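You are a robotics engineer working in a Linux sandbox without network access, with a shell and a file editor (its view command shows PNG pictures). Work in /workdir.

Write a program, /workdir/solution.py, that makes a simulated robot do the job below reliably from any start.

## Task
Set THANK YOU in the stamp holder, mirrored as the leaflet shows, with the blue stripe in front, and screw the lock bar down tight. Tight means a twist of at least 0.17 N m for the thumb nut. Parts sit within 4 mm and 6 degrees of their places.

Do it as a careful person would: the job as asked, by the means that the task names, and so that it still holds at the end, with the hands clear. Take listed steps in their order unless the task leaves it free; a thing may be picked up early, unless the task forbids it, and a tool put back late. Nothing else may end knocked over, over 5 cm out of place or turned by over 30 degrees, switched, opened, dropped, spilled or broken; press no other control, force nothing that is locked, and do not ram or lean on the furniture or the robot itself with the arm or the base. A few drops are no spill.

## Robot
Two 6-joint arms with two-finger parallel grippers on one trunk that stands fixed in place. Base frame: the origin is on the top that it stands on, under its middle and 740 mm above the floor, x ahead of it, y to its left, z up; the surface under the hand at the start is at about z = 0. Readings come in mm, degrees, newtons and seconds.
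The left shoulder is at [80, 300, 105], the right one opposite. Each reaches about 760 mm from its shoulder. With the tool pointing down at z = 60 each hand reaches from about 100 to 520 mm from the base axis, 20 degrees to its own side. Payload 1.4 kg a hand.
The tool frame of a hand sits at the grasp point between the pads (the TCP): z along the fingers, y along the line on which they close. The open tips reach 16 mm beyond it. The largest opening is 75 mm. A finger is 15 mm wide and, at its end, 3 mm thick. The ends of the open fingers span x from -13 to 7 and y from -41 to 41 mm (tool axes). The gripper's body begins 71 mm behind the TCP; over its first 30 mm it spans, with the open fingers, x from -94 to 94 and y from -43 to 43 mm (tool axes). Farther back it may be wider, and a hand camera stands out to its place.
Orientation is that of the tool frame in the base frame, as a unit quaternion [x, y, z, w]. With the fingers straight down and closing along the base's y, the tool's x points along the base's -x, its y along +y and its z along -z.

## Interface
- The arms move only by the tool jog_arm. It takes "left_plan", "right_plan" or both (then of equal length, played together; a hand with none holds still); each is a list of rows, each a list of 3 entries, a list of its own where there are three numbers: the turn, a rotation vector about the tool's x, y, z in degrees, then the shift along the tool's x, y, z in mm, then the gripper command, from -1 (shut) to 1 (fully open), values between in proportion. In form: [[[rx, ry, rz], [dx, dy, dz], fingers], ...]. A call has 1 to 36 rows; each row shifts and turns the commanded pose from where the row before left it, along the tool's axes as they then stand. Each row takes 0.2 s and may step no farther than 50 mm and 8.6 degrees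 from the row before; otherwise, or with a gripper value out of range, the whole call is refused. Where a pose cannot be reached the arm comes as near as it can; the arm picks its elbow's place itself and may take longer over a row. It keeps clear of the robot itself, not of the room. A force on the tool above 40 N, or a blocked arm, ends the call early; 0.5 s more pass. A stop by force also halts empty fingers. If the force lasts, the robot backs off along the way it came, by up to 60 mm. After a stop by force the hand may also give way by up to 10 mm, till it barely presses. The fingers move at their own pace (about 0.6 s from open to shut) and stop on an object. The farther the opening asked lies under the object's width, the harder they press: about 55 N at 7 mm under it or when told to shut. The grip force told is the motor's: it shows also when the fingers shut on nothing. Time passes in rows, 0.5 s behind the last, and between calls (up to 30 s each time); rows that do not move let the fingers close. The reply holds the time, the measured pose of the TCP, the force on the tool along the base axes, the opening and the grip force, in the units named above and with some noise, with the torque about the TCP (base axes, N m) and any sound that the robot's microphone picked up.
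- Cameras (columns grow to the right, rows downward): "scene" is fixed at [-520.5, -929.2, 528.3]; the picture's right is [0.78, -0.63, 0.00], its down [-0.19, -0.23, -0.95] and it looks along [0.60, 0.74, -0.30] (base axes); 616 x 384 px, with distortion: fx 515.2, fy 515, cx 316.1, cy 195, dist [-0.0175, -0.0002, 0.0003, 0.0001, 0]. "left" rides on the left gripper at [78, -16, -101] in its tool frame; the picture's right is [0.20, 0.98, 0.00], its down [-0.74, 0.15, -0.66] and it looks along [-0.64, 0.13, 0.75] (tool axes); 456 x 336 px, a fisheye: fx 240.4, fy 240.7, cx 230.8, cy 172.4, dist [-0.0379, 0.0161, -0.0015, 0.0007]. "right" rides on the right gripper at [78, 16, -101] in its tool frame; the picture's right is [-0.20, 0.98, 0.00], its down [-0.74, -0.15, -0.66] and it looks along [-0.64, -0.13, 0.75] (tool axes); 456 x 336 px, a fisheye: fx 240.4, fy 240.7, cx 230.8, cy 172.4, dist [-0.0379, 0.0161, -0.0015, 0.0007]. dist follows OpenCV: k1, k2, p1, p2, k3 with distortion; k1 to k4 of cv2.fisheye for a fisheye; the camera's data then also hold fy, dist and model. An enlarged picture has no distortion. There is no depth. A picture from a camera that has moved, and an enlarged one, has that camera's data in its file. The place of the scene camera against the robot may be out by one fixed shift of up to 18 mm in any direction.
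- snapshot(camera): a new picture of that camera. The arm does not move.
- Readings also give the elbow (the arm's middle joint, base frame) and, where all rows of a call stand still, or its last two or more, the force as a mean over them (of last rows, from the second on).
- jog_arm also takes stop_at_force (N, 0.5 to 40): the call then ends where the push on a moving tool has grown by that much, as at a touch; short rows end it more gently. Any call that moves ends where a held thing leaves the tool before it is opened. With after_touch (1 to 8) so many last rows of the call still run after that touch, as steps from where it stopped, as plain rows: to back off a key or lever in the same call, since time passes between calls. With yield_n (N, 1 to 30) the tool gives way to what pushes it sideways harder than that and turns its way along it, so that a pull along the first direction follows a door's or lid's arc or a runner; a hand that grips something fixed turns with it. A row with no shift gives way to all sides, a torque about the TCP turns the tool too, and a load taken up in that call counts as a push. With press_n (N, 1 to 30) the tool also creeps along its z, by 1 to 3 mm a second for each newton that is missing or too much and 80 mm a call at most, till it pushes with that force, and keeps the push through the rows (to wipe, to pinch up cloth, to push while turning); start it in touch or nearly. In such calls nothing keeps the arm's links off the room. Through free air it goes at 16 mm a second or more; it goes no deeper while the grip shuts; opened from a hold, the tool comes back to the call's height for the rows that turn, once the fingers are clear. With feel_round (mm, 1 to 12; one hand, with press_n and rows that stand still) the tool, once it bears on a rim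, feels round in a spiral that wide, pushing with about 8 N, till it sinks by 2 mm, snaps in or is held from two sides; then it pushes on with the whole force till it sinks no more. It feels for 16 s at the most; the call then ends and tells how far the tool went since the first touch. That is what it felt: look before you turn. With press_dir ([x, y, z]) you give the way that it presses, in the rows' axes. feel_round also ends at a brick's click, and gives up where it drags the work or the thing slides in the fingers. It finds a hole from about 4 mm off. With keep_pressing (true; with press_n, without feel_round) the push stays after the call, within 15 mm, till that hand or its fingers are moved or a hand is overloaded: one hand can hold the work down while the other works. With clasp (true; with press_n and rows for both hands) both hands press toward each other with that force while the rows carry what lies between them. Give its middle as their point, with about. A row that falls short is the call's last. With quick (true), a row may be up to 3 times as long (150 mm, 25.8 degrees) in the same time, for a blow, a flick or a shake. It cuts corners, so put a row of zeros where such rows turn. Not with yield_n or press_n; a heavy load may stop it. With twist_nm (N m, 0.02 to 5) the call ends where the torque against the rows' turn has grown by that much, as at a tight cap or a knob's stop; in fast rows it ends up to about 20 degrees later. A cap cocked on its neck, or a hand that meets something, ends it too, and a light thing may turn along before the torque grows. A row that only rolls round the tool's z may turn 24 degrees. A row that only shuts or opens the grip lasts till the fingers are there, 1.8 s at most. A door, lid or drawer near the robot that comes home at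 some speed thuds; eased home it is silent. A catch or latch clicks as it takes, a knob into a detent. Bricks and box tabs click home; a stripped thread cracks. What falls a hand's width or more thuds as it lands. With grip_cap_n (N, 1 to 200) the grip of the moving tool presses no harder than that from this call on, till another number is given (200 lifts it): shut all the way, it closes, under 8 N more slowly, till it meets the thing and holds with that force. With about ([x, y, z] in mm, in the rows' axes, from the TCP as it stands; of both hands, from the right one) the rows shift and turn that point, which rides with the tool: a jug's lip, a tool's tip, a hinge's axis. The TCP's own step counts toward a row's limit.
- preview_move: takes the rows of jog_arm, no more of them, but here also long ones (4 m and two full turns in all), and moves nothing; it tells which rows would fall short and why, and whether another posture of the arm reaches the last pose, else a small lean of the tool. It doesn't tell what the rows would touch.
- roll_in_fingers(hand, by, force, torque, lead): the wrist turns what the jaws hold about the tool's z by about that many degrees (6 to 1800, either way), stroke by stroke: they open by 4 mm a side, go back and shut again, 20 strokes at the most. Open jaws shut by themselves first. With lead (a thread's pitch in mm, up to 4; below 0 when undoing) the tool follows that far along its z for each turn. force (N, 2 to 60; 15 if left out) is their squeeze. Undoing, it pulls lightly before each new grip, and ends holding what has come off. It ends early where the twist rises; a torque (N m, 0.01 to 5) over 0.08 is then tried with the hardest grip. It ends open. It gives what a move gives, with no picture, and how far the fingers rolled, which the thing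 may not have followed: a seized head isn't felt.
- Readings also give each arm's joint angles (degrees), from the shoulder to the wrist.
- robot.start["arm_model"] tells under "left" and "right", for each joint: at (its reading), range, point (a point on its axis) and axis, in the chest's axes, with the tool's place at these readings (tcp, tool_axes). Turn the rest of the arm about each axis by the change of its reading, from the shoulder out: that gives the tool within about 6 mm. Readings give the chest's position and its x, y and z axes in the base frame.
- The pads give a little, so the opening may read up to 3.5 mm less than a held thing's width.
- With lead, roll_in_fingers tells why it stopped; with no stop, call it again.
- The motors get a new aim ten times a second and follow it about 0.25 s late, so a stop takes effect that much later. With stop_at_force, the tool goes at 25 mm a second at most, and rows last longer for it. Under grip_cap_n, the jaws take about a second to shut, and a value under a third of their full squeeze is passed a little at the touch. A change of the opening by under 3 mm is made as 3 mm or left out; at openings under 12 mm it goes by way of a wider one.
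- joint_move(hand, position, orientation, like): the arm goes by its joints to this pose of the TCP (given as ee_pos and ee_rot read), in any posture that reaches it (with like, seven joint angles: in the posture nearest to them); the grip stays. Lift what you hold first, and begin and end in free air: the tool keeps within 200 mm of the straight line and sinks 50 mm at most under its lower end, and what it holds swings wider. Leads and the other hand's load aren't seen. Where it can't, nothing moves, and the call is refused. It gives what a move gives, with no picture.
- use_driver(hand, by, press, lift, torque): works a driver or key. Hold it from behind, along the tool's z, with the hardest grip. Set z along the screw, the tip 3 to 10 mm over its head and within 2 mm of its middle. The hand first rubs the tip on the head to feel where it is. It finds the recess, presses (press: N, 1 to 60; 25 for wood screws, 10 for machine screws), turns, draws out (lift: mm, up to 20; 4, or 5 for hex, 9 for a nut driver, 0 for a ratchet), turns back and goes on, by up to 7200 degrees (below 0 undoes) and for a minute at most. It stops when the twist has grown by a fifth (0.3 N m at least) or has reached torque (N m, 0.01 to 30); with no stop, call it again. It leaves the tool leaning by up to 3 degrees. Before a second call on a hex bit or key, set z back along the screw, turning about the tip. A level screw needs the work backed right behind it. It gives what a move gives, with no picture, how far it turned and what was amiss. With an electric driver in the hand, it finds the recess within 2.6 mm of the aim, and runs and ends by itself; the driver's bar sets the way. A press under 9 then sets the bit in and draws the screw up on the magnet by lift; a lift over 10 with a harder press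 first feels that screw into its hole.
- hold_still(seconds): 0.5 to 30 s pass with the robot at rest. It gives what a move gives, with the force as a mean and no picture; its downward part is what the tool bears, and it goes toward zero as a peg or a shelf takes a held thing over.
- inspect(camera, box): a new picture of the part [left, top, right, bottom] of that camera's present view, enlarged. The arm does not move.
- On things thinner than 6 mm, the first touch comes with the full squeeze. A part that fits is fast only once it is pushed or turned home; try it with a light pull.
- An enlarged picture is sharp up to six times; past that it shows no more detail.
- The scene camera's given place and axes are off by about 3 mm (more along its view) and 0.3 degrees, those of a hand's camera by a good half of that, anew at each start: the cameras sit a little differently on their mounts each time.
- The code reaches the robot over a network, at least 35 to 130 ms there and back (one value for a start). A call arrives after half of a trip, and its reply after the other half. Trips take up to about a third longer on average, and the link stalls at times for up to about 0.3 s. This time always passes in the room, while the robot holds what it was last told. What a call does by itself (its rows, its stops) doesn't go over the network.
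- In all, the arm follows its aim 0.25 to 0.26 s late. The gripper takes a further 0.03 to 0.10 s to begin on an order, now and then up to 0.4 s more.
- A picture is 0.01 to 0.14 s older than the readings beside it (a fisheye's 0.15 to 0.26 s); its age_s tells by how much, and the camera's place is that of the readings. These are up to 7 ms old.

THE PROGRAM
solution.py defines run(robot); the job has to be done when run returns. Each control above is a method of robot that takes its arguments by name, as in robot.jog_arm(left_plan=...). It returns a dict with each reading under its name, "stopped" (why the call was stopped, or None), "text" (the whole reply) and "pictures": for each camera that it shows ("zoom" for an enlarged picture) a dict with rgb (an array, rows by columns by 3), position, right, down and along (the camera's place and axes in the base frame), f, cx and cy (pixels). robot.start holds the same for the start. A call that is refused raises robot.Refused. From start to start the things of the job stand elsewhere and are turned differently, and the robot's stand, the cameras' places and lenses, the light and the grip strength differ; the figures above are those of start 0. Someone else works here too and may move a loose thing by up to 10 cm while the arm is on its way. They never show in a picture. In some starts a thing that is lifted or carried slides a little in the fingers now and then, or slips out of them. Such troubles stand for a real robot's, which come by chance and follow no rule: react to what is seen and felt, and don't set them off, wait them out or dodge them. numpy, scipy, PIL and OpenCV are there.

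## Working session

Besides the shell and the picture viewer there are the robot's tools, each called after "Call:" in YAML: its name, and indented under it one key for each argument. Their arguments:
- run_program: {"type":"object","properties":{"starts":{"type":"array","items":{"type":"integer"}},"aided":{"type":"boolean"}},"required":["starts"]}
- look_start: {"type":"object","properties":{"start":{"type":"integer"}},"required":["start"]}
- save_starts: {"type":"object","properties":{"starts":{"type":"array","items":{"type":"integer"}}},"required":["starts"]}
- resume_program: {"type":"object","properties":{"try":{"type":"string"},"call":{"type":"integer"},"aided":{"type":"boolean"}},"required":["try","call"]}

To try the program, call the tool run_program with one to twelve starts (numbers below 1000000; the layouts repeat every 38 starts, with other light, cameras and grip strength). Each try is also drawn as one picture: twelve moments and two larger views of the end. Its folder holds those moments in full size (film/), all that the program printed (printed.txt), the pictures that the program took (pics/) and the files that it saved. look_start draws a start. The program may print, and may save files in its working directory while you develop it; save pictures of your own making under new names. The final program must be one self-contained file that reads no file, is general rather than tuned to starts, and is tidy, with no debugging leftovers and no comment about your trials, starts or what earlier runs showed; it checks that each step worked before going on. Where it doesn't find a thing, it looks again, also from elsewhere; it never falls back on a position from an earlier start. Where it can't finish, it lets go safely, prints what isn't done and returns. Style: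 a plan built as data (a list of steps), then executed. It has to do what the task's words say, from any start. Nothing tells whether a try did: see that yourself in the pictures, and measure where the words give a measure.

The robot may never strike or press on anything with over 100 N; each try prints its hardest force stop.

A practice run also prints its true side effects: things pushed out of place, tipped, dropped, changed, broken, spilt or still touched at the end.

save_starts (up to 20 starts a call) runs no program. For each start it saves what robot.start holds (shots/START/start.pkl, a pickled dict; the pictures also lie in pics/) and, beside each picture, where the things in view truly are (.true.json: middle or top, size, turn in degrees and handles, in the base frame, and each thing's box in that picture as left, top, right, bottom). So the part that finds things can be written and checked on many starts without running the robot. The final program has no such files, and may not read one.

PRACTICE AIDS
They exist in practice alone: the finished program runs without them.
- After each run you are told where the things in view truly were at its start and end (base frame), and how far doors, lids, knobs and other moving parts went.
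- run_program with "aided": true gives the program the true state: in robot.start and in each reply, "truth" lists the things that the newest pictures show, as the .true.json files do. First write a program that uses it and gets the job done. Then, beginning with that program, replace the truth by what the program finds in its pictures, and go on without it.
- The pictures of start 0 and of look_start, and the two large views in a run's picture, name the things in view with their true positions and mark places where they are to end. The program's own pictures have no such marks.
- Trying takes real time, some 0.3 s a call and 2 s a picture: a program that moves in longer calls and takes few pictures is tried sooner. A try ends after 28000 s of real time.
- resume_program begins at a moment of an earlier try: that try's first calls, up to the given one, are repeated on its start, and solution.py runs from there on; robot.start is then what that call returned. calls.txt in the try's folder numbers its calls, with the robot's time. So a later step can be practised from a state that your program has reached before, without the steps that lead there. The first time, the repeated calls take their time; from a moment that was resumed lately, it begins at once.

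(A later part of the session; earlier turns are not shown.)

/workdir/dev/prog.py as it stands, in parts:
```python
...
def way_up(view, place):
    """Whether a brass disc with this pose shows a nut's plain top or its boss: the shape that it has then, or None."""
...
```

Call:
run_program:
  starts: [2,7,10,0,1,5,8,11,12,14,15,16]
  aided: true

```text
start 2: the program ran to its end; ended at 1216 s after 1008 calls; force stops 0; side effects: none; picture: runs/039_start2/film.png
truly, at the start (base frame, mm): stamp holder middle [331.0, 49.0, 21.0], turned -81.0 degrees; letter t block middle [348.0, -326.0, 17.0], turned 63.0 degrees; letter h block middle [395.0, 299.0, 17.0], turned 131.0 degrees; letter a block middle [392.0, -115.0, 17.0], turned -168.0 degrees; letter n block middle [233.0, -80.0, 17.0], turned -108.0 degrees; letter k block middle [424.0, 151.0, 17.0], turned 38.0 degrees; heart block middle [168.0, 145.0, 17.0], turned -86.0 degrees; letter y block middle [455.0, -190.0, 17.0], turned 177.0 degrees; letter o block middle [149.0, -134.0, 17.0], turned 48.0 degrees; letter u block middle [197.0, -13.0, 17.0], turned -86.0 degrees; heart block middle [200.0, 311.0, 17.0], turned 57.0 degrees; lock bar middle [464.0, -40.0, 6.0], turned 87.0 degrees; thumb nut middle [481.0, 75.0, 7.0], turned 62.0 degrees; thumb nut middle [282.0, -99.0, 7.0], turned 132.0 degrees; lantern post middle [435.0, -383.0, 80.0], turned 90.0 degrees; letter v block middle [325.0, 265.0, 17.0], turned -89.0 degrees
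truly, at the end (base frame, mm): stamp holder middle [331.0, 49.0, 21.0], turned -81.0 degrees; letter t block middle [348.0, -326.0, 17.0], turned 63.0 degrees; letter h block middle [395.0, 299.0, 17.0], turned 131.0 degrees; letter a block middle [392.0, -115.0, 17.0], turned -168.0 degrees; letter n block middle [233.0, -80.0, 17.0], turned -108.0 degrees; letter k block middle [424.0, 151.0, 17.0], turned 38.0 degrees; heart block middle [168.0, 145.0, 17.0], turned -86.0 degrees; letter y block middle [455.0, -190.0, 17.0], turned 177.0 degrees; letter o block middle [149.0, -134.0, 17.0], turned 48.0 degrees; letter u block middle [197.0, -13.0, 17.0], turned -86.0 degrees; heart block middle [200.0, 311.0, 17.0], turned 57.0 degrees; lock bar middle [334.0, 50.0, 24.0], turned -81.0 degrees; thumb nut middle [345.0, -20.0, 42.0], turned -10.0 degrees; thumb nut middle [23.0, 49.0, 12.0], turned -179.0 degrees; pink mailer middle [112.0, 690.0, 2.0], turned -90.0 degrees; pink mailer back wall middle [203.0, 690.0, 2.0], turned to -0.0 degrees (shut 90.0, open 0.0)
truly, parts that move: pink mailer back wall turns from 90 (shut) to 0 (open) degrees: -0 at the start, -0 to -0 on the way, -0 at the end; pink mailer right back ear turns from 90 (shut) to 0 (open) degrees: 0 at the start, 0 to 0 on the way, 0 at the end; pink mailer right outer wall turns from 90 (shut) to 0 (open) degrees: -0 at the start, -0 to -0 on the way, -0 at the end; pink mailer right lid wing turns from 90 (shut) to 0 (open) degrees: 0 at the start, 0 to 0 on the way, 0 at the end; pink mailer right wall top turns from 90 (shut) to 0 (open) degrees: 0 at the start, 0 to 0 on the way, 0 at the end
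finished

start 7: the program ran to its end; ended at 977 s after 593 calls; force stops 1, the hardest at 40 N; side effects: none; picture: runs/039_start7/film.png
truly, at the start (base frame, mm): stamp holder middle [339.0, -2.0, 21.0], turned -97.0 degrees; letter t block middle [425.0, -150.0, 17.0], turned -177.0 degrees; letter h block middle [452.0, 131.0, 17.0], turned -114.0 degrees; letter a block middle [196.0, 226.0, 17.0], turned 159.0 degrees; letter n block middle [313.0, 160.0, 17.0], turned -15.0 degrees; letter k block middle [242.0, -11.0, 17.0], turned 14.0 degrees; heart block middle [262.0, 149.0, 17.0], turned 102.0 degrees; letter y block middle [146.0, -48.0, 17.0], turned 149.0 degrees; letter o block middle [405.0, -262.0, 17.0], turned -166.0 degrees; letter u block middle [234.0, 305.0, 17.0], turned 163.0 degrees; heart block middle [286.0, -162.0, 17.0], turned 39.0 degrees; lock bar middle [446.0, -34.0, 6.0], turned 100.0 degrees; thumb nut middle [238.0, 48.0, 7.0], turned 99.0 degrees; thumb nut middle [130.0, 24.0, 7.0], turned 71.0 degrees; lantern post middle [435.0, -383.0, 80.0], turned 90.0 degrees; letter v block middle [325.0, 265.0, 17.0], turned -89.0 degrees
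truly, at the end (base frame, mm): stamp holder middle [338.0, -2.0, 21.0], turned -97.0 degrees; letter t block middle [427.0, -151.0, 17.0], turned -176.0 degrees; letter h block middle [452.0, 131.0, 17.0], turned -114.0 degrees; letter a block middle [196.0, 226.0, 17.0], turned 159.0 degrees; letter n block middle [313.0, 160.0, 17.0], turned -15.0 degrees; letter k block middle [245.0, -6.0, 17.0], turned 7.0 degrees; heart block middle [262.0, 149.0, 17.0], turned 102.0 degrees; letter y block middle [146.0, -48.0, 17.0], turned 149.0 degrees; letter o block middle [406.0, -284.0, 17.0], turned -134.0 degrees; letter u block middle [234.0, 305.0, 17.0], turned 163.0 degrees; heart block middle [286.0, -162.0, 17.0], turned 39.0 degrees; lock bar middle [342.0, -3.0, 24.0], turned -97.0 degrees; thumb nut middle [333.0, -72.0, 42.0], turned 28.0 degrees; thumb nut middle [276.0, -120.0, 7.0], turned 150.0 degrees; pink mailer middle [112.0, 690.0, 2.0], turned -90.0 degrees; pink mailer back wall middle [203.0, 690.0, 2.0], turned to -0.0 degrees (shut 90.0, open 0.0)
truly, parts that move: pink mailer back wall turns from 90 (shut) to 0 (open) degrees: -0 at the start, -0 to -0 on the way, -0 at the end; pink mailer right back ear turns from 90 (shut) to 0 (open) degrees: 0 at the start, 0 to 0 on the way, 0 at the end; pink mailer right outer wall turns from 90 (shut) to 0 (open) degrees: -0 at the start, -0 to -0 on the way, -0 at the end; pink mailer right lid wing turns from 90 (shut) to 0 (open) degrees: 0 at the start, 0 to 0 on the way, 0 at the end
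finished

start 10: the program ran to its end; ended at 718 s after 498 calls; force stops 0; side effects: none; picture: runs/039_start10/film.png
truly, at the start (base frame, mm): stamp holder middle [333.0, -20.0, 21.0], turned -87.0 degrees; letter t block middle [448.0, 111.0, 17.0], turned 113.0 degrees; letter a block middle [225.0, -65.0, 17.0], turned 49.0 degrees; letter n block middle [139.0, -67.0, 17.0], turned -86.0 degrees; letter k block middle [288.0, 135.0, 17.0], turned -82.0 degrees; heart block middle [458.0, 189.0, 17.0], turned -2.0 degrees; letter y block middle [164.0, -186.0, 17.0], turned 58.0 degrees; letter o block middle [325.0, -211.0, 17.0], turned 177.0 degrees; letter u block middle [174.0, 27.0, 17.0], turned 129.0 degrees; heart block middle [109.0, 134.0, 17.0], turned 160.0 degrees; lock bar middle [454.0, -73.0, 6.0], turned -96.0 degrees; thumb nut middle [380.0, -164.0, 7.0], turned 62.0 degrees; thumb nut middle [275.0, -246.0, 7.0], turned 57.0 degrees; letter e block middle [325.0, -295.0, 17.0], turned -87.0 degrees; letter v block middle [325.0, 215.0, 17.0], turned -89.0 degrees; lantern post middle [435.0, -433.0, 80.0], turned 90.0 degrees
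truly, at the end (base frame, mm): stamp holder middle [333.0, -20.0, 21.0], turned -87.0 degrees; letter t block middle [448.0, 111.0, 17.0], turned 113.0 degrees; letter a block middle [225.0, -65.0, 17.0], turned 49.0 degrees; letter n block middle [139.0, -67.0, 17.0], turned -86.0 degrees; letter k block middle [288.0, 135.0, 17.0], turned -82.0 degrees; heart block middle [458.0, 189.0, 17.0], turned -2.0 degrees; letter y block middle [164.0, -186.0, 17.0], turned 58.0 degrees; letter o block middle [324.0, -211.0, 17.0], turned 179.0 degrees; letter u block middle [174.0, 27.0, 17.0], turned 129.0 degrees; heart block middle [109.0, 134.0, 17.0], turned 160.0 degrees; lock bar middle [417.0, -72.0, 9.0], turned -93.0 degrees; thumb nut middle [341.0, -90.0, 42.0], turned 13.0 degrees; thumb nut middle [332.0, 50.0, 42.0], turned 126.0 degrees; doily panel middle [285.0, -575.0, 59.0], turned 0.0 degrees; pink mailer lid middle [291.0, 640.0, 2.0], turned to -0.0 degrees (shut 90.0, open 0.0); pink mailer left lid wing middle [292.0, 745.0, 2.0], turned to 0.0 degrees (shut 90.0, open 0.0)
truly, parts that move: pink mailer back wall turns from 90 (shut) to 0 (open) degrees: -0 at the start, -0 to -0 on the way, -0 at the end; pink mailer right back ear turns from 90 (shut) to 0 (open) degrees: 0 at the start, 0 to 0 on the way, 0 at the end; pink mailer right lid wing turns from 90 (shut) to 0 (open) degrees: 0 at the start, 0 to 0 on the way, 0 at the end; pink mailer left outer wall turns from 90 (shut) to 0 (open) degrees: -0 at the start, -0 to -0 on the way, -0 at the end; pink mailer lid turns from 90 (shut) to 0 (open) degrees: -0 at the start, -0 to -0 on the way, -0 at the end; pink mailer left lid wing turns from 90 (shut) to 0 (open) degrees: 0 at the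 start, 0 to 0 on the way, 0 at the end
finished

start 0: the program ran to its end; ended at 1821 s after 943 calls; force stops 0; side effects: none; picture: runs/039_start0/film.png
truly, at the start (base frame, mm): stamp holder middle [281.0, -29.0, 21.0], turned -105.0 degrees; letter t block middle [376.0, -195.0, 17.0], turned 177.0 degrees; letter h block middle [194.0, 128.0, 17.0], turned -5.0 degrees; letter a block middle [337.0, -156.0, 17.0], turned 85.0 degrees; letter n block middle [267.0, 137.0, 17.0], turned 168.0 degrees; letter k block middle [423.0, 110.0, 17.0], turned 116.0 degrees; heart block middle [161.0, 195.0, 17.0], turned -11.0 degrees; letter y block middle [176.0, 33.0, 17.0], turned -17.0 degrees; letter o block middle [410.0, -335.0, 17.0], turned 3.0 degrees; letter u block middle [241.0, 293.0, 17.0], turned -25.0 degrees; heart block middle [294.0, -188.0, 17.0], turned 23.0 degrees; lock bar middle [392.0, -84.0, 6.0], turned -92.0 degrees; thumb nut middle [62.0, -64.0, 7.0], turned 60.0 degrees; lantern post middle [385.0, -433.0, 80.0], turned 90.0 degrees; letter e block middle [275.0, -295.0, 17.0], turned -87.0 degrees; letter v block middle [275.0, 215.0, 17.0], turned -89.0 degrees
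truly, at the end (base frame, mm): stamp holder middle [281.0, -29.0, 21.0], turned -105.0 degrees; letter t block middle [295.0, -75.0, 29.0], turned -105.0 degrees; letter h block middle [300.0, -55.0, 29.0], turned -105.0 degrees; letter a block middle [305.0, -36.0, 29.0], turned -104.0 degrees; letter n block middle [310.0, -16.0, 29.0], turned 75.0 degrees; letter k block middle [315.0, 3.0, 29.0], turned -105.0 degrees; heart block middle [273.0, 14.0, 29.0], turned -105.0 degrees; letter y block middle [258.0, -44.0, 29.0], turned -105.0 degrees; letter o block middle [263.0, -25.0, 29.0], turned 75.0 degrees; letter u block middle [268.0, -6.0, 29.0], turned -105.0 degrees; heart block middle [253.0, -64.0, 29.0], turned -105.0 degrees; lock bar middle [284.0, -30.0, 24.0], turned -105.0 degrees; thumb nut middle [302.0, 38.0, 36.0], turned 52.0 degrees; thumb nut middle [266.0, -98.0, 36.0], turned -111.0 degrees; pink mailer back wall middle [153.0, 640.0, 2.0], turned to -0.0 degrees (shut 90.0, open 0.0); doily panel middle [235.0, -575.0, 59.0], turned 0.0 degrees
truly, parts that move: pink mailer back wall turns from 90 (shut) to 0 (open) degrees: -0 at the start, -0 to -0 on the way, -0 at the end; pink mailer right lid wing turns from 90 (shut) to 0 (open) degrees: 0 at the start, 0 to 0 on the way, 0 at the end
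THANK YOU is set and the lock bar is tight.

start 1: the program ran to its end; ended at 2100 s after 1068 calls; force stops 0; side effects: none; picture: runs/039_start1/film.png
truly, at the start (base frame, mm): stamp holder middle [368.0, 20.0, 21.0], turned 96.0 degrees; letter t block middle [231.0, 96.0, 17.0], turned 121.0 degrees; letter h block middle [154.0, 246.0, 17.0], turned -128.0 degrees; letter a block middle [169.0, -11.0, 17.0], turned 137.0 degrees; letter n block middle [326.0, 186.0, 17.0], turned -161.0 degrees; letter k block middle [499.0, 35.0, 17.0], turned 131.0 degrees; heart block middle [471.0, 207.0, 17.0], turned 138.0 degrees; letter y block middle [501.0, -36.0, 17.0], turned -129.0 degrees; letter o block middle [330.0, -285.0, 17.0], turned 110.0 degrees; letter u block middle [381.0, 286.0, 17.0], turned -30.0 degrees; heart block middle [201.0, -108.0, 17.0], turned 169.0 degrees; lock bar middle [455.0, 10.0, 6.0], turned -88.0 degrees; thumb nut middle [404.0, -144.0, 7.0], turned -138.0 degrees; thumb nut middle [476.0, -161.0, 7.0], turned -42.0 degrees; lantern post middle [435.0, -383.0, 80.0], turned 90.0 degrees; letter v block middle [325.0, 265.0, 17.0], turned -89.0 degrees
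truly, at the end (base frame, mm): stamp holder middle [361.0, 19.0, 21.0], turned -99.0 degrees; letter k block middle [392.0, 54.0, 29.0], turned -100.0 degrees; heart block middle [337.0, -18.0, 29.0], turned -99.0 degrees; heart block middle [350.0, 62.0, 29.0], turned -99.0 degrees; lock bar middle [364.0, 19.0, 24.0], turned -99.0 degrees; thumb nut middle [376.0, 88.0, 36.0], turned 57.0 degrees; pink mailer middle [112.0, 690.0, 2.0], turned -90.0 degrees; pink mailer back wall middle [203.0, 690.0, 2.0], turned to -0.0 degrees (shut 90.0, open 0.0); pink mailer front wall middle [22.0, 690.0, 2.0], turned to 0.0 degrees (shut 90.0, open 0.0); pink mailer right outer wall middle [112.0, 565.0, 2.0], turned to -0.0 degrees (shut 90.0, open 0.0); pink mailer right back ear middle [201.0, 574.0, 2.0], turned to 0.0 degrees (shut 90.0, open 0.0); pink mailer right front ear middle [23.0, 574.0, 2.0], turned to -0.0 degrees (shut 90.0, open 0.0); pink mailer left outer wall middle [112.0, 815.0, 2.0], turned to -0.0 degrees (shut 90.0, open 0.0); pink mailer right wall top middle [112.0, 530.0, 2.0], turned to 0.0 degrees (shut 90.0, open 0.0); pink mailer left back ear middle [201.0, 806.0, 2.0], turned to 0.0 degrees (shut 90.0, open 0.0); pink mailer left front ear middle [23.0, 806.0, 2.0], turned to -0.0 degrees (shut 90.0, open 0.0)
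truly, parts that move: pink mailer right outer wall turns from 90 (shut) to 0 (open) degrees: -0 at the start, -0 to -0 on the way, -0 at the end; pink mailer right back ear turns from 90 (shut) to 0 (open) degrees: 0 at the start, 0 to 0 on the way, 0 at the end; pink mailer right lid wing turns from 90 (shut) to 0 (open) degrees: 0 at the start, 0 to 0 on the way, 0 at the end; pink mailer back wall turns from 90 (shut) to 0 (open) degrees: -0 at the start, -0 to -0 on the way, -0 at the end; pink mailer right inner wall turns from 90 (shut) to 0 (open) degrees: 0 at the start, 0 to 0 on the way, 0 at the end; pink mailer front wall turns from 90 (shut) to 0 (open) degrees: 0 at the start, 0 to 0 on the way, 0 at the end; pink mailer right front ear turns from 90 (shut) to 0 (open) degrees: -0 at the start, -0 to -0 on the way, -0 at the end; pink mailer left outer wall turns from 90 (shut) to 0 (open) degrees: -0 at the start, -0 to -0 on the way, -0 at the end
THANK YOU is set and the lock bar is tight.

start 5: the program ran to its end; ended at 1878 s after 993 calls; force stops 0; side effects: none; picture: runs/039_start5/film.png
truly, at the start (base frame, mm): stamp holder middle [336.0, 10.0, 21.0], turned -90.0 degrees; letter h block middle [406.0, 232.0, 17.0], turned -45.0 degrees; letter a block middle [414.0, -26.0, 17.0], turned 106.0 degrees; letter n block middle [247.0, -47.0, 17.0], turned 43.0 degrees; letter k block middle [406.0, 181.0, 17.0], turned -93.0 degrees; heart block middle [240.0, 202.0, 17.0], turned 87.0 degrees; letter y block middle [209.0, -133.0, 17.0], turned -167.0 degrees; letter o block middle [47.0, -94.0, 17.0], turned -5.0 degrees; letter u block middle [201.0, -5.0, 17.0], turned 119.0 degrees; heart block middle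 [285.0, 194.0, 17.0], turned 97.0 degrees; lock bar middle [455.0, 10.0, 6.0], turned -88.0 degrees; thumb nut middle [276.0, -138.0, 7.0], turned -131.0 degrees; thumb nut middle [355.0, -144.0, 7.0], turned 127.0 degrees; lantern post middle [435.0, -383.0, 80.0], turned 90.0 degrees; letter v block middle [325.0, 265.0, 17.0], turned -89.0 degrees; letter e block middle [325.0, -245.0, 17.0], turned -87.0 degrees
truly, at the end (base frame, mm): stamp holder middle [335.0, 10.0, 21.0], turned -90.0 degrees; letter t block middle [360.0, -31.0, 29.0], turned -90.0 degrees; letter h block middle [360.0, -11.0, 29.0], turned -90.0 degrees; letter a block middle [360.0, 9.0, 29.0], turned -90.0 degrees; letter n block middle [360.0, 30.0, 29.0], turned -90.0 degrees; letter k block middle [361.0, 50.0, 29.0], turned -90.0 degrees; heart block middle [317.0, 49.0, 29.0], turned -90.0 degrees; letter y block middle [317.0, -11.0, 29.0], turned -90.0 degrees; letter o block middle [317.0, 9.0, 29.0], turned -90.0 degrees; letter u block middle [317.0, 29.0, 29.0], turned -90.0 degrees; heart block middle [317.0, -31.0, 29.0], turned -90.0 degrees; lock bar middle [339.0, 10.0, 24.0], turned -90.0 degrees; thumb nut middle [338.0, -60.0, 36.0], turned 149.0 degrees; thumb nut middle [339.0, 80.0, 36.0], turned -57.0 degrees; pink mailer middle [112.0, 690.0, 2.0], turned -90.0 degrees; pink mailer back wall middle [203.0, 690.0, 2.0], turned to -0.0 degrees (shut 90.0, open 0.0)
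truly, parts that move: pink mailer back wall turns from 90 (shut) to 0 (open) degrees: -0 at the start, -0 to -0 on the way, -0 at the end; pink mailer right outer wall turns from 90 (shut) to 0 (open) degrees: -0 at the start, -0 to -0 on the way, -0 at the end; pink mailer right back ear turns from 90 (shut) to 0 (open) degrees: 0 at the start, 0 to 0 on the way, 0 at the end; pink mailer right lid wing turns from 90 (shut) to 0 (open) degrees: 0 at the start, 0 to 0 on the way, 0 at the end; pink mailer right inner wall turns from 90 (shut) to 0 (open) degrees: 0 at the start, 0 to 0 on the way, 0 at the end
THANK YOU is set and the lock bar is tight.

start 8: the program ran to its end; ended at 1813 s after 896 calls; force stops 0; side effects: none; picture: runs/039_start8/film.png
truly, at the start (base frame, mm): stamp holder middle [292.0, -26.0, 21.0], turned -100.0 degrees; letter t block middle [170.0, -18.0, 17.0], turned 173.0 degrees; letter h block middle [107.0, -130.0, 17.0], turned -31.0 degrees; letter a block middle [244.0, -208.0, 17.0], turned 91.0 degrees; letter n block middle [125.0, -72.0, 17.0], turned 117.0 degrees; letter k block middle [189.0, -68.0, 17.0], turned -37.0 degrees; heart block middle [78.0, -23.0, 17.0], turned 135.0 degrees; letter y block middle [288.0, -165.0, 17.0], turned 174.0 degrees; letter u block middle [373.0, 125.0, 17.0], turned 15.0 degrees; heart block middle [283.0, 173.0, 17.0], turned -50.0 degrees; lock bar middle [414.0, -139.0, 6.0], turned -99.0 degrees; thumb nut middle [198.0, 76.0, 7.0], turned 71.0 degrees; thumb nut middle [329.0, -352.0, 7.0], turned 60.0 degrees; lantern post middle [385.0, -433.0, 80.0], turned 90.0 degrees; letter e block middle [275.0, -295.0, 17.0], turned -87.0 degrees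; letter v block middle [275.0, 215.0, 17.0], turned -89.0 degrees
truly, at the end (base frame, mm): stamp holder middle [291.0, -26.0, 21.0], turned -100.0 degrees; letter t block middle [309.0, -70.0, 29.0], turned -100.0 degrees; letter h block middle [312.0, -50.0, 29.0], turned -100.0 degrees; letter a block middle [316.0, -31.0, 29.0], turned -100.0 degrees; letter n block middle [319.0, -11.0, 29.0], turned 80.0 degrees; letter k block middle [323.0, 10.0, 29.0], turned -100.0 degrees; heart block middle [266.0, -63.0, 29.0], turned -100.0 degrees; letter y block middle [270.0, -43.0, 29.0], turned -100.0 degrees; letter o block middle [273.0, -23.0, 29.0], turned 80.0 degrees; letter u block middle [277.0, -2.0, 29.0], turned -100.0 degrees; heart block middle [280.0, 18.0, 29.0], turned -100.0 degrees; lock bar middle [294.0, -26.0, 24.0], turned -100.0 degrees; thumb nut middle [306.0, 43.0, 36.0], turned -44.0 degrees; thumb nut middle [282.0, -95.0, 36.0], turned -146.0 degrees; pink mailer back wall middle [153.0, 640.0, 2.0], turned to -0.0 degrees (shut 90.0, open 0.0); pink mailer middle [62.0, 640.0, 2.0], turned -90.0 degrees
truly, parts that move: pink mailer back wall turns from 90 (shut) to 0 (open) degrees: -0 at the start, -0 to -0 on the way, -0 at the end; pink mailer right lid wing turns from 90 (shut) to 0 (open) degrees: 0 at the start, 0 to 0 on the way, 0 at the end
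THANK YOU is set and the lock bar is tight.

start 11: the program ran to its end; ended at 1904 s after 953 calls; force stops 0; side effects: none; picture: runs/039_start11/film.png
truly, at the start (base frame, mm): stamp holder middle [337.0, -3.0, 21.0], turned -86.0 degrees; letter t block middle [386.0, -133.0, 17.0], turned -68.0 degrees; letter h block middle [361.0, 218.0, 17.0], turned -124.0 degrees; letter a block middle [468.0, -195.0, 17.0], turned 42.0 degrees; letter n block middle [234.0, -18.0, 17.0], turned -44.0 degrees; heart block middle [129.0, 136.0, 17.0], turned 14.0 degrees; letter y block middle [260.0, -125.0, 17.0], turned 6.0 degrees; letter o block middle [182.0, -117.0, 17.0], turned 39.0 degrees; letter u block middle [427.0, -22.0, 17.0], turned 150.0 degrees; heart block middle [202.0, 109.0, 17.0], turned 38.0 degrees; lock bar middle [480.0, -38.0, 6.0], turned -97.0 degrees; thumb nut middle [321.0, 163.0, 7.0], turned 141.0 degrees; thumb nut middle [143.0, -14.0, 7.0], turned -13.0 degrees; lantern post middle [435.0, -383.0, 80.0], turned 90.0 degrees; letter v block middle [325.0, 265.0, 17.0], turned -89.0 degrees; letter e block middle [325.0, -245.0, 17.0], turned -87.0 degrees
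truly, at the end (base frame, mm): stamp holder middle [336.0, -3.0, 21.0], turned -86.0 degrees; letter t block middle [364.0, -41.0, 29.0], turned -86.0 degrees; letter h block middle [363.0, -21.0, 29.0], turned 94.0 degrees; letter a block middle [361.0, -1.0, 29.0], turned -86.0 degrees; letter n block middle [360.0, 19.0, 29.0], turned 94.0 degrees; letter k block middle [359.0, 39.0, 29.0], turned -86.0 degrees; heart block middle [315.0, 36.0, 29.0], turned -86.0 degrees; letter y block middle [319.0, -24.0, 29.0], turned -86.0 degrees; letter o block middle [318.0, -4.0, 29.0], turned 94.0 degrees; letter u block middle [317.0, 16.0, 29.0], turned -86.0 degrees; heart block middle [321.0, -44.0, 29.0], turned -86.0 degrees; lock bar middle [340.0, -3.0, 24.0], turned 94.0 degrees; thumb nut middle [344.0, -73.0, 36.0], turned 39.0 degrees; thumb nut middle [335.0, 67.0, 36.0], turned -116.0 degrees; pink mailer middle [112.0, 690.0, 2.0], turned -90.0 degrees; pink mailer back wall middle [203.0, 690.0, 2.0], turned to -0.0 degrees (shut 90.0, open 0.0)
truly, parts that move: pink mailer back wall turns from 90 (shut) to 0 (open) degrees: -0 at the start, -0 to -0 on the way, -0 at the end; pink mailer front wall turns from 90 (shut) to 0 (open) degrees: 0 at the start, 0 to 0 on the way, 0 at the end; pink mailer right back ear turns from 90 (shut) to 0 (open) degrees: 0 at the start, 0 to 0 on the way, 0 at the end; pink mailer right outer wall turns from 90 (shut) to 0 (open) degrees: -0 at the start, -0 to -0 on the way, -0 at the end; pink mailer right wall top turns from 90 (shut) to 0 (open) degrees: 0 at the start, 0 to 0 on the way, 0 at the end; pink mailer right lid wing turns from 90 (shut) to 0 (open) degrees: 0 at the start, 0 to 0 on the way, 0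 at the end
THANK YOU is set and the lock bar is tight.

start 12: the program ran to its end; ended at 2245 s after 1264 calls; force stops 0; side effects: none; picture: runs/039_start12/film.png
truly, at the start (base frame, mm): stamp holder middle [352.0, 41.0, 21.0], turned -98.0 degrees; letter t block middle [434.0, -82.0, 17.0], turned 98.0 degrees; letter h block middle [256.0, 168.0, 17.0], turned 8.0 degrees; letter a block middle [173.0, -105.0, 17.0], turned 105.0 degrees; letter n block middle [466.0, 187.0, 17.0], turned -47.0 degrees; letter k block middle [290.0, -93.0, 17.0], turned -175.0 degrees; heart block middle [173.0, 56.0, 17.0], turned 94.0 degrees; letter y block middle [332.0, -192.0, 17.0], turned 28.0 degrees; letter o block middle [413.0, -230.0, 17.0], turned -158.0 degrees; letter u block middle [232.0, 69.0, 17.0], turned -37.0 degrees; heart block middle [408.0, 174.0, 17.0], turned 160.0 degrees; lock bar middle [475.0, 41.0, 6.0], turned 97.0 degrees; thumb nut middle [285.0, -150.0, 7.0], turned 90.0 degrees; thumb nut middle [208.0, -54.0, 7.0], turned 129.0 degrees; lantern post middle [435.0, -383.0, 80.0], turned 90.0 degrees; letter v block middle [325.0, 265.0, 17.0], turned -89.0 degrees
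truly, at the end (base frame, mm): stamp holder middle [352.0, 41.0, 21.0], turned -99.0 degrees; letter t block middle [370.0, -3.0, 29.0], turned -99.0 degrees; letter h block middle [373.0, 17.0, 29.0], turned -99.0 degrees; letter a block middle [376.0, 36.0, 29.0], turned -99.0 degrees; letter n block middle [379.0, 56.0, 29.0], turned -99.0 degrees; letter k block middle [382.0, 76.0, 29.0], turned -99.0 degrees; heart block middle [328.0, 3.0, 29.0], turned -99.0 degrees; letter y block middle [331.0, 23.0, 29.0], turned -99.0 degrees; letter o block middle [334.0, 43.0, 29.0], turned -99.0 degrees; letter u block middle [336.0, 63.0, 29.0], turned -98.0 degrees; heart block middle [340.0, 83.0, 29.0], turned -99.0 degrees; lock bar middle [355.0, 41.0, 24.0], turned 81.0 degrees; thumb nut middle [344.0, -29.0, 36.0], turned -129.0 degrees; thumb nut middle [366.0, 110.0, 36.0], turned 18.0 degrees; pink mailer middle [112.0, 690.0, 2.0], turned -90.0 degrees; pink mailer back wall middle [203.0, 690.0, 2.0], turned to -0.0 degrees (shut 90.0, open 0.0)
truly, parts that move: pink mailer back wall turns from 90 (shut) to 0 (open) degrees: -0 at the start, -0 to -0 on the way, -0 at the end; pink mailer right back ear turns from 90 (shut) to 0 (open) degrees: 0 at the start, 0 to 0 on the way, 0 at the end; pink mailer right outer wall turns from 90 (shut) to 0 (open) degrees: -0 at the start, -0 to -0 on the way, -0 at the end; pink mailer right lid wing turns from 90 (shut) to 0 (open) degrees: 0 at the start, 0 to 0 on the way, 0 at the end; pink mailer right wall top turns from 90 (shut) to 0 (open) degrees: 0 at the start, 0 to 0 on the way, 0 at the end
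THANK YOU is set and the lock bar is tight.

start 14: the program ran to its end; ended at 579 s after 366 calls; force stops 3, the hardest at 83 N; side effects: stamp block e was pushed out of place; stamp block l was pushed out of place; lantern holder was pushed out of place; picture: runs/039_start14/film.png
truly, at the start (base frame, mm): stamp holder middle [236.0, 10.0, 21.0], turned -90.0 degrees; letter t block middle [267.0, -121.0, 17.0], turned -160.0 degrees; letter h block middle [126.0, 139.0, 17.0], turned -150.0 degrees; letter a block middle [290.0, -169.0, 17.0], turned 106.0 degrees; letter n block middle [278.0, 248.0, 17.0], turned 66.0 degrees; letter k block middle [235.0, 308.0, 17.0], turned -176.0 degrees; heart block middle [381.0, 227.0, 17.0], turned -96.0 degrees; letter y block middle [389.0, -161.0, 17.0], turned -135.0 degrees; letter o block middle [83.0, -77.0, 17.0], turned -123.0 degrees; letter u block middle [179.0, 163.0, 17.0], turned 0.0 degrees; heart block middle [172.0, -168.0, 17.0], turned -123.0 degrees; lock bar middle [355.0, -20.0, 6.0], turned -81.0 degrees; thumb nut middle [381.0, 108.0, 7.0], turned 144.0 degrees; thumb nut middle [206.0, -115.0, 7.0], turned 63.0 degrees; lantern post middle [335.0, -383.0, 80.0], turned 90.0 degrees; lantern post middle [335.0, -431.0, 80.0], turned 90.0 degrees
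truly, at the end (base frame, mm): stamp holder middle [236.0, 11.0, 21.0], turned -90.0 degrees; letter t block middle [261.0, -30.0, 29.0], turned -91.0 degrees; letter h block middle [261.0, -10.0, 29.0], turned 89.0 degrees; letter a block middle [132.0, -313.0, 17.0], turned 137.0 degrees; letter n block middle [278.0, 248.0, 17.0], turned 66.0 degrees; letter k block middle [235.0, 308.0, 17.0], turned -176.0 degrees; heart block middle [381.0, 230.0, 17.0], turned -105.0 degrees; letter y block middle [169.0, -346.0, 17.0], turned -134.0 degrees; letter o block middle [83.0, -77.0, 17.0], turned -123.0 degrees; letter u block middle [179.0, 163.0, 17.0], turned 0.0 degrees; heart block middle [156.0, -301.0, 17.0], turned -114.0 degrees; lock bar middle [304.0, 3.0, 6.0], turned -91.0 degrees; thumb nut middle [325.0, 144.0, 7.0], turned 161.0 degrees; thumb nut middle [152.0, -109.0, 7.0], turned 62.0 degrees; pink mailer back wall middle [103.0, 690.0, 2.0], turned to -0.0 degrees (shut 90.0, open 0.0); pink mailer lid middle [191.0, 690.0, 2.0], turned to -0.0 degrees (shut 90.0, open 0.0)
truly, parts that move: pink mailer back wall turns from 90 (shut) to 0 (open) degrees: -0 at the start, -0 to -0 on the way, -0 at the end; pink mailer lid turns from 90 (shut) to 0 (open) degrees: -0 at the start, -0 to -0 on the way, -0 at the end; pink mailer right lid wing turns from 90 (shut) to 0 (open) degrees: 0 at the start, 0 to 0 on the way, 0 at the end; pink mailer tuck flap turns from 90 (shut) to 0 (open) degrees: -0 at the start, -0 to -0 on the way, -0 at the end
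Not done: set A; set N; set K; set Y; set O; set U; set the right heart; set the left heart; check b

start 15: the program ran to its end; ended at 1793 s after 932 calls; force stops 0; side effects: none; picture: runs/039_start15/film.png
truly, at the start (base frame, mm): stamp holder middle [345.0, 6.0, 21.0], turned -92.0 degrees; letter t block middle [376.0, 145.0, 17.0], turned 111.0 degrees; letter a block middle [481.0, 26.0, 17.0], turned -171.0 degrees; letter n block middle [440.0, 172.0, 17.0], turned 27.0 degrees; letter k block middle [269.0, 281.0, 17.0], turned 95.0 degrees; heart block middle [495.0, 142.0, 17.0], turned -41.0 degrees; letter y block middle [491.0, -123.0, 17.0], turned -100.0 degrees; letter o block middle [394.0, -166.0, 17.0], turned 62.0 degrees; letter u block middle [129.0, 31.0, 17.0], turned 87.0 degrees; heart block middle [323.0, 218.0, 17.0], turned -121.0 degrees; lock bar middle [440.0, 42.0, 6.0], turned -93.0 degrees; thumb nut middle [192.0, 64.0, 7.0], turned -57.0 degrees; thumb nut middle [224.0, -107.0, 7.0], turned -163.0 degrees; lantern post middle [435.0, -383.0, 80.0], turned 90.0 degrees; letter v block middle [325.0, 265.0, 17.0], turned -89.0 degrees; letter e block middle [325.0, -245.0, 17.0], turned -87.0 degrees
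truly, at the end (base frame, mm): stamp holder middle [344.0, 6.0, 21.0], turned -92.0 degrees; letter t block middle [369.0, -36.0, 29.0], turned -92.0 degrees; letter h block middle [369.0, -16.0, 29.0], turned -92.0 degrees; letter a block middle [370.0, 4.0, 29.0], turned -92.0 degrees; letter n block middle [370.0, 24.0, 29.0], turned -92.0 degrees; letter k block middle [371.0, 44.0, 29.0], turned -92.0 degrees; heart block middle [325.0, -34.0, 29.0], turned -92.0 degrees; letter y block middle [326.0, -14.0, 29.0], turned -92.0 degrees; letter o block middle [327.0, 5.0, 29.0], turned 88.0 degrees; letter u block middle [327.0, 26.0, 29.0], turned -91.0 degrees; heart block middle [328.0, 46.0, 29.0], turned -91.0 degrees; lock bar middle [348.0, 6.0, 24.0], turned -92.0 degrees; thumb nut middle [346.0, -64.0, 36.0], turned -139.0 degrees; thumb nut middle [350.0, 76.0, 36.0], turned 90.0 degrees; pink mailer middle [112.0, 690.0, 2.0], turned -90.0 degrees; pink mailer back wall middle [203.0, 690.0, 2.0], turned to -0.0 degrees (shut 90.0, open 0.0)
truly, parts that move: pink mailer back wall turns from 90 (shut) to 0 (open) degrees: -0 at the start, -0 to -0 on the way, -0 at the end; pink mailer right outer wall turns from 90 (shut) to 0 (open) degrees: -0 at the start, -0 to -0 on the way, -0 at the end; pink mailer right back ear turns from 90 (shut) to 0 (open) degrees: 0 at the start, 0 to 0 on the way, 0 at the end; pink mailer right wall top turns from 90 (shut) to 0 (open) degrees: 0 at the start, 0 to 0 on the way, 0 at the end; pink mailer right lid wing turns from 90 (shut) to 0 (open) degrees: 0 at the start, 0 to 0 on the way, 0 at the end
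THANK YOU is set and the lock bar is tight.

start 16: the program ran to its end; ended at 1637 s after 849 calls; force stops 0; side effects: none; picture: runs/039_start16/film.png
truly, at the start (base frame, mm): stamp holder middle [345.0, 94.0, 21.0], turned -91.0 degrees; letter t block middle [262.0, 164.0, 17.0], turned 118.0 degrees; letter h block middle [177.0, 60.0, 17.0], turned -13.0 degrees; letter a block middle [138.0, -28.0, 17.0], turned 149.0 degrees; letter n block middle [287.0, 227.0, 17.0], turned -103.0 degrees; letter k block middle [336.0, 259.0, 17.0], turned 126.0 degrees; heart block middle [227.0, 289.0, 17.0], turned 90.0 degrees; letter y block middle [260.0, -31.0, 17.0], turned -139.0 degrees; letter o block middle [208.0, -44.0, 17.0], turned -113.0 degrees; letter u block middle [123.0, 135.0, 17.0], turned 125.0 degrees; heart block middle [493.0, 46.0, 17.0], turned 148.0 degrees; lock bar middle [450.0, 164.0, 6.0], turned -67.0 degrees; thumb nut middle [177.0, 161.0, 7.0], turned -100.0 degrees; thumb nut middle [487.0, -99.0, 7.0], turned 16.0 degrees; letter v block middle [325.0, 315.0, 17.0], turned -89.0 degrees; letter e block middle [325.0, -195.0, 17.0], turned -87.0 degrees
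truly, at the end (base frame, mm): stamp holder middle [344.0, 94.0, 21.0], turned -91.0 degrees; letter t block middle [369.0, 53.0, 29.0], turned -91.0 degrees; letter h block middle [369.0, 73.0, 29.0], turned -91.0 degrees; letter a block middle [370.0, 93.0, 29.0], turned -91.0 degrees; letter n block middle [370.0, 113.0, 29.0], turned 89.0 degrees; letter k block middle [370.0, 133.0, 29.0], turned -91.0 degrees; heart block middle [325.0, 54.0, 29.0], turned -91.0 degrees; letter y block middle [326.0, 74.0, 29.0], turned -91.0 degrees; letter o block middle [326.0, 94.0, 29.0], turned -90.0 degrees; letter u block middle [326.0, 114.0, 29.0], turned -91.0 degrees; heart block middle [327.0, 134.0, 29.0], turned -91.0 degrees; lock bar middle [348.0, 94.0, 24.0], turned -90.0 degrees; thumb nut middle [347.0, 24.0, 36.0], turned 157.0 degrees; thumb nut middle [348.0, 164.0, 36.0], turned 95.0 degrees; pink mailer right outer wall middle [112.0, 615.0, 2.0], turned to -0.0 degrees (shut 90.0, open 0.0); pink mailer right wall top middle [112.0, 580.0, 2.0], turned to 0.0 degrees (shut 90.0, open 0.0)
truly, parts that move: pink mailer right outer wall turns from 90 (shut) to 0 (open) degrees: -0 at the start, -0 to -0 on the way, -0 at the end; pink mailer right wall top turns from 90 (shut) to 0 (open) degrees: 0 at the start, 0 to 0 on the way, 0 at the end; pink mailer right back ear turns from 90 (shut) to 0 (open) degrees: 0 at the start, 0 to 0 on the way, 0 at the end; pink mailer right inner wall turns from 90 (shut) to 0 (open) degrees: 0 at the start, 0 to 0 on the way, 0 at the end; pink mailer right lid wing turns from 90 (shut) to 0 (open) degrees: 0 at the start, 0 to 0 on the way, 0 at the end
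THANK YOU is set and the lock bar is tight.
```

```bash
cd /workdir
sed -n '/===== set H/,$p' runs/039_start14/out.txt | grep -v "  at \[" | cut -c1-230 | head -90
```

```text
 294  385 ===== set H
 294  385 move H left turn 0 lean 10 sway 0 (119 144 31) -> (254 -12 -90) effort 0.0 last
 304  406   slid [-0.3  0.4  0.3  1.9 -0.8 -0.9]
 305  406   measure 0.55 1.00 s2.8 [ 0.7 -1.3  0.4 -0.7 -0.1  1.6]
 312  423  took w23.2 [ 0.5  0.   0.3  1.5  0.2 -1.9]
 314  426   load 0.54 0.70 s0.0 [ 1.1 -1.1  0.3  0.8  1.3  1. ] [ 0.2 -0.6 -0.1  0.7  1.   0.9]
 318  432   load 0.47 0.71 s0.0 [-0.5  0.5 -0.7 -1.7 -0.7  1.2] [ 0.2 -0.7 -0.2  0.6  1.   0.9]
 319  432   holder 0.54 0.78 s1.8 [ 0.2  0.2 -0.3 -0.8 -0.9  0.2] 
 321  436   load 0.48 0.71 s0.0 [ 0.4  0.7  0.5 -1.9 -0.1  1.3] [ 0.3 -0.7 -0.2  0.4  1.1  0.9]
 322  436   holder 0.54 0.77 s2.6 [ 0.3  0.2 -0.3  0.6 -1.4  0.2] 
 328  455   holder 0.46 0.81 s1.7 [-0.2  0.2 -0.3 -0.6 -0.4  0.3] 
 329  455  blocks H 21.2 h[21 22 29 y179 t0]
 329  455 ===== set A
 329  455 move A right turn -90 lean -30 sway -14 (124 -317 137) -> (310 -75 30) effort 19.6 DETOUR
 335  466   blocked 29 31
 336  466   blocked 29 31
 337  466   blocked 29 31
 338  466   blocked 29 31
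 339  466   blocked 29 31
 339  466 move A right turn -90 lean -20 sway -14 (124 -317 137) -> (310 -75 30) effort 22.6 DETOUR
 341  468   blocked 28 31
 342  468   blocked 28 31
 343  468   blocked 28 31
 344  468   blocked 29 31
 345  468   blocked 29 31
 345  468 move A right turn 180 lean 0 sway 28 (124 -317 137) -> (310 -75 150) effort 24.9 DETOUR
 347  469   blocked 29 31
 348  469   blocked 30 31
 348  469 move A right turn -90 lean -10 sway -14 (124 -317 137) -> (310 -75 30) effort 27.3 DETOUR
 350  471   blocked 23 31
 351  471   blocked 20 31
 352  471   blocked 28 31
 353  471   blocked 28 31
 354  471   blocked 28 31
 355  471   blocked 29 31
 356  471   blocked 29 31
 356  471 move A right turn 180 lean 10 sway 28 (124 -317 137) -> (310 -75 150) effort 32.4 DETOUR
 356  471 move A right turn 180 lean 10 sway 28 (124 -317 137) -> (310 -75 150) effort 32.4 DETOUR
 356  471 move A right turn 180 lean 10 sway 28 (124 -317 137) -> (310 -75 150) effort 32.4 DETOUR
 356  471 move A right turn 180 lean 10 sway 28 (124 -317 137) -> (310 -75 150) effort 32.4 DETOUR
 356  471 move A right turn 180 lean 10 sway 28 (124 -317 137) -> (310 -75 150) effort 32.4 DETOUR
 356  471 move A right turn 180 lean 10 sway 28 (124 -317 137) -> (310 -75 150) effort 32.4 DETOUR
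 356  471 move A right turn 180 lean 10 sway 28 (124 -317 137) -> (310 -75 150) effort 32.4 DETOUR
 356  471 move A right turn 180 lean 10 sway 28 (124 -317 137) -> (310 -75 150) effort 32.4 DETOUR
 356  471 move A right turn 180 lean 10 sway 28 (124 -317 137) -> (310 -75 150) effort 32.4 DETOUR
 356  471 move A right turn 180 lean 10 sway 28 (124 -317 137) -> (310 -75 150) effort 32.4 DETOUR
 356  471 move A right turn 180 lean 10 sway 28 (124 -317 137) -> (310 -75 150) effort 32.4 DETOUR
 356  471 move A right turn 180 lean 10 sway 28 (124 -317 137) -> (310 -75 150) effort 32.4 DETOUR
 356  471 move A right turn 180 lean 10 sway 28 (124 -317 137) -> (310 -75 150) effort 32.4 DETOUR
 356  471 move A right turn 180 lean 10 sway 28 (124 -317 137) -> (310 -75 150) effort 32.4 DETOUR
 356  471 move A right turn 180 lean 10 sway 28 (124 -317 137) -> (310 -75 150) effort 32.4 DETOUR
 356  471 move A right turn 180 lean 10 sway 28 (124 -317 137) -> (310 -75 150) effort 32.4 DETOUR
 356  471 move A right turn 180 lean 10 sway 28 (124 -317 137) -> (310 -75 150) effort 32.4 DETOUR
 356  471 move A right turn 180 lean 10 sway 28 (124 -317 137) -> (310 -75 150) effort 32.4 DETOUR
 356  471 move A right turn 180 lean 10 sway 28 (124 -317 137) -> (310 -75 150) effort 32.4 DETOUR
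 356  471 move A right turn 180 lean 10 sway 28 (124 -317 137) -> (310 -75 150) effort 32.4 DETOUR
 356  471 move A right turn 180 lean 10 sway 28 (124 -317 137) -> (310 -75 150) effort 32.4 DETOUR
 356  471 move A right turn 180 lean 10 sway 28 (124 -317 137) -> (310 -75 150) effort 32.4 DETOUR
 356  471 move A right turn 180 lean 10 sway 28 (124 -317 137) -> (310 -75 150) effort 32.4 DETOUR
 356  471 move A right turn 180 lean 10 sway 28 (124 -317 137) -> (310 -75 150) effort 32.4 DETOUR
 356  471 move A right turn 180 lean 10 sway 28 (124 -317 137) -> (310 -75 150) effort 32.4 DETOUR
 356  471 move A right turn 180 lean 10 sway 28 (124 -317 137) -> (310 -75 150) effort 32.4 DETOUR
set A: it cannot be got hold of
 356  471 RECOVER
 357  487 move A right turn 180 lean 10 sway 28 (124 -317 137) -> (310 -75 150) effort 32.4 DETOUR
 357  487 move A right turn 180 lean 10 sway 28 (124 -317 137) -> (310 -75 150) effort 32.4 DETOUR
 357  487 move A right turn 180 lean 10 sway 28 (124 -317 137) -> (310 -75 150) effort 32.4 DETOUR
 357  487 move A right turn 180 lean 10 sway 28 (124 -317 137) -> (310 -75 150) effort 32.4 DETOUR
 357  487 move A right turn 180 lean 10 sway 28 (124 -317 137) -> (310 -75 150) effort 32.4 DETOUR
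 357  487 move A right turn 180 lean 10 sway 28 (124 -317 137) -> (310 -75 150) effort 32.4 DETOUR
 357  487 move A right turn 180 lean 10 sway 28 (124 -317 137) -> (310 -75 150) effort 32.4 DETOUR
 357  487 move A right turn 180 lean 10 sway 28 (124 -317 137) -> (310 -75 150) effort 32.4 DETOUR
 357  487 move A right turn 180 lean 10 sway 28 (124 -317 137) -> (310 -75 150) effort 32.4 DETOUR
 357  487 move A right turn 180 lean 10 sway 28 (124 -317 137) -> (310 -75 150) effort 32.4 DETOUR
 357  487 move A right turn 180 lean 10 sway 28 (124 -317 137) -> (310 -75 150) effort 32.4 DETOUR
 357  487 move A right turn 180 lean 10 sway 28 (124 -317 137) -> (310 -75 150) effort 32.4 DETOUR
 357  487 move A right turn 180 lean 10 sway 28 (124 -317 137) -> (310 -75 150) effort 32.4 DETOUR
 357  487 move A right turn 180 lean 10 sway 28 (124 -317 137) -> (310 -75 150) effort 32.4 DETOUR
 357  487 move A right turn 180 lean 10 sway 28 (124 -317 137) -> (310 -75 150) effort 32.4 DETOUR
 357  487 move A right turn 180 lean 10 sway 28 (124 -317 137) -> (310 -75 150) effort 32.4 DETOUR
 357  487 move A right turn 180 lean 10 sway 28 (124 -317 137) -> (310 -75 150) effort 32.4 DETOUR
 357  487 move A right turn 180 lean 10 sway 28 (124 -317 137) -> (310 -75 150) effort 32.4 DETOUR
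 357  487 move A right turn 180 lean 10 sway 28 (124 -317 137) -> (310 -75 150) effort 32.4 DETOUR
 357  487 move A right turn 180 lean 10 sway 28 (124 -317 137) -> (310 -75 150) effort 32.4 DETOUR
 357  487 move A right turn 180 lean 10 sway 28 (124 -317 137) -> (310 -75 150) effort 32.4 DETOUR
 357  487 move A right turn 180 lean 10 sway 28 (124 -317 137) -> (310 -75 150) effort 32.4 DETOUR
 357  487 move A right turn 180 lean 10 sway 28 (124 -317 137) -> (310 -75 150) effort 32.4 DETOUR
 357  487 move A right turn 180 lean 10 sway 28 (124 -317 137) -> (310 -75 150) effort 32.4 DETOUR
 357  487 move A right turn 180 lean 10 sway 28 (124 -317 137) -> (310 -75 150) effort 32.4 DETOUR
 357  487 move A right turn 180 lean 10 sway 28 (124 -317 137) -> (310 -75 150) effort 32.4 DETOUR
```

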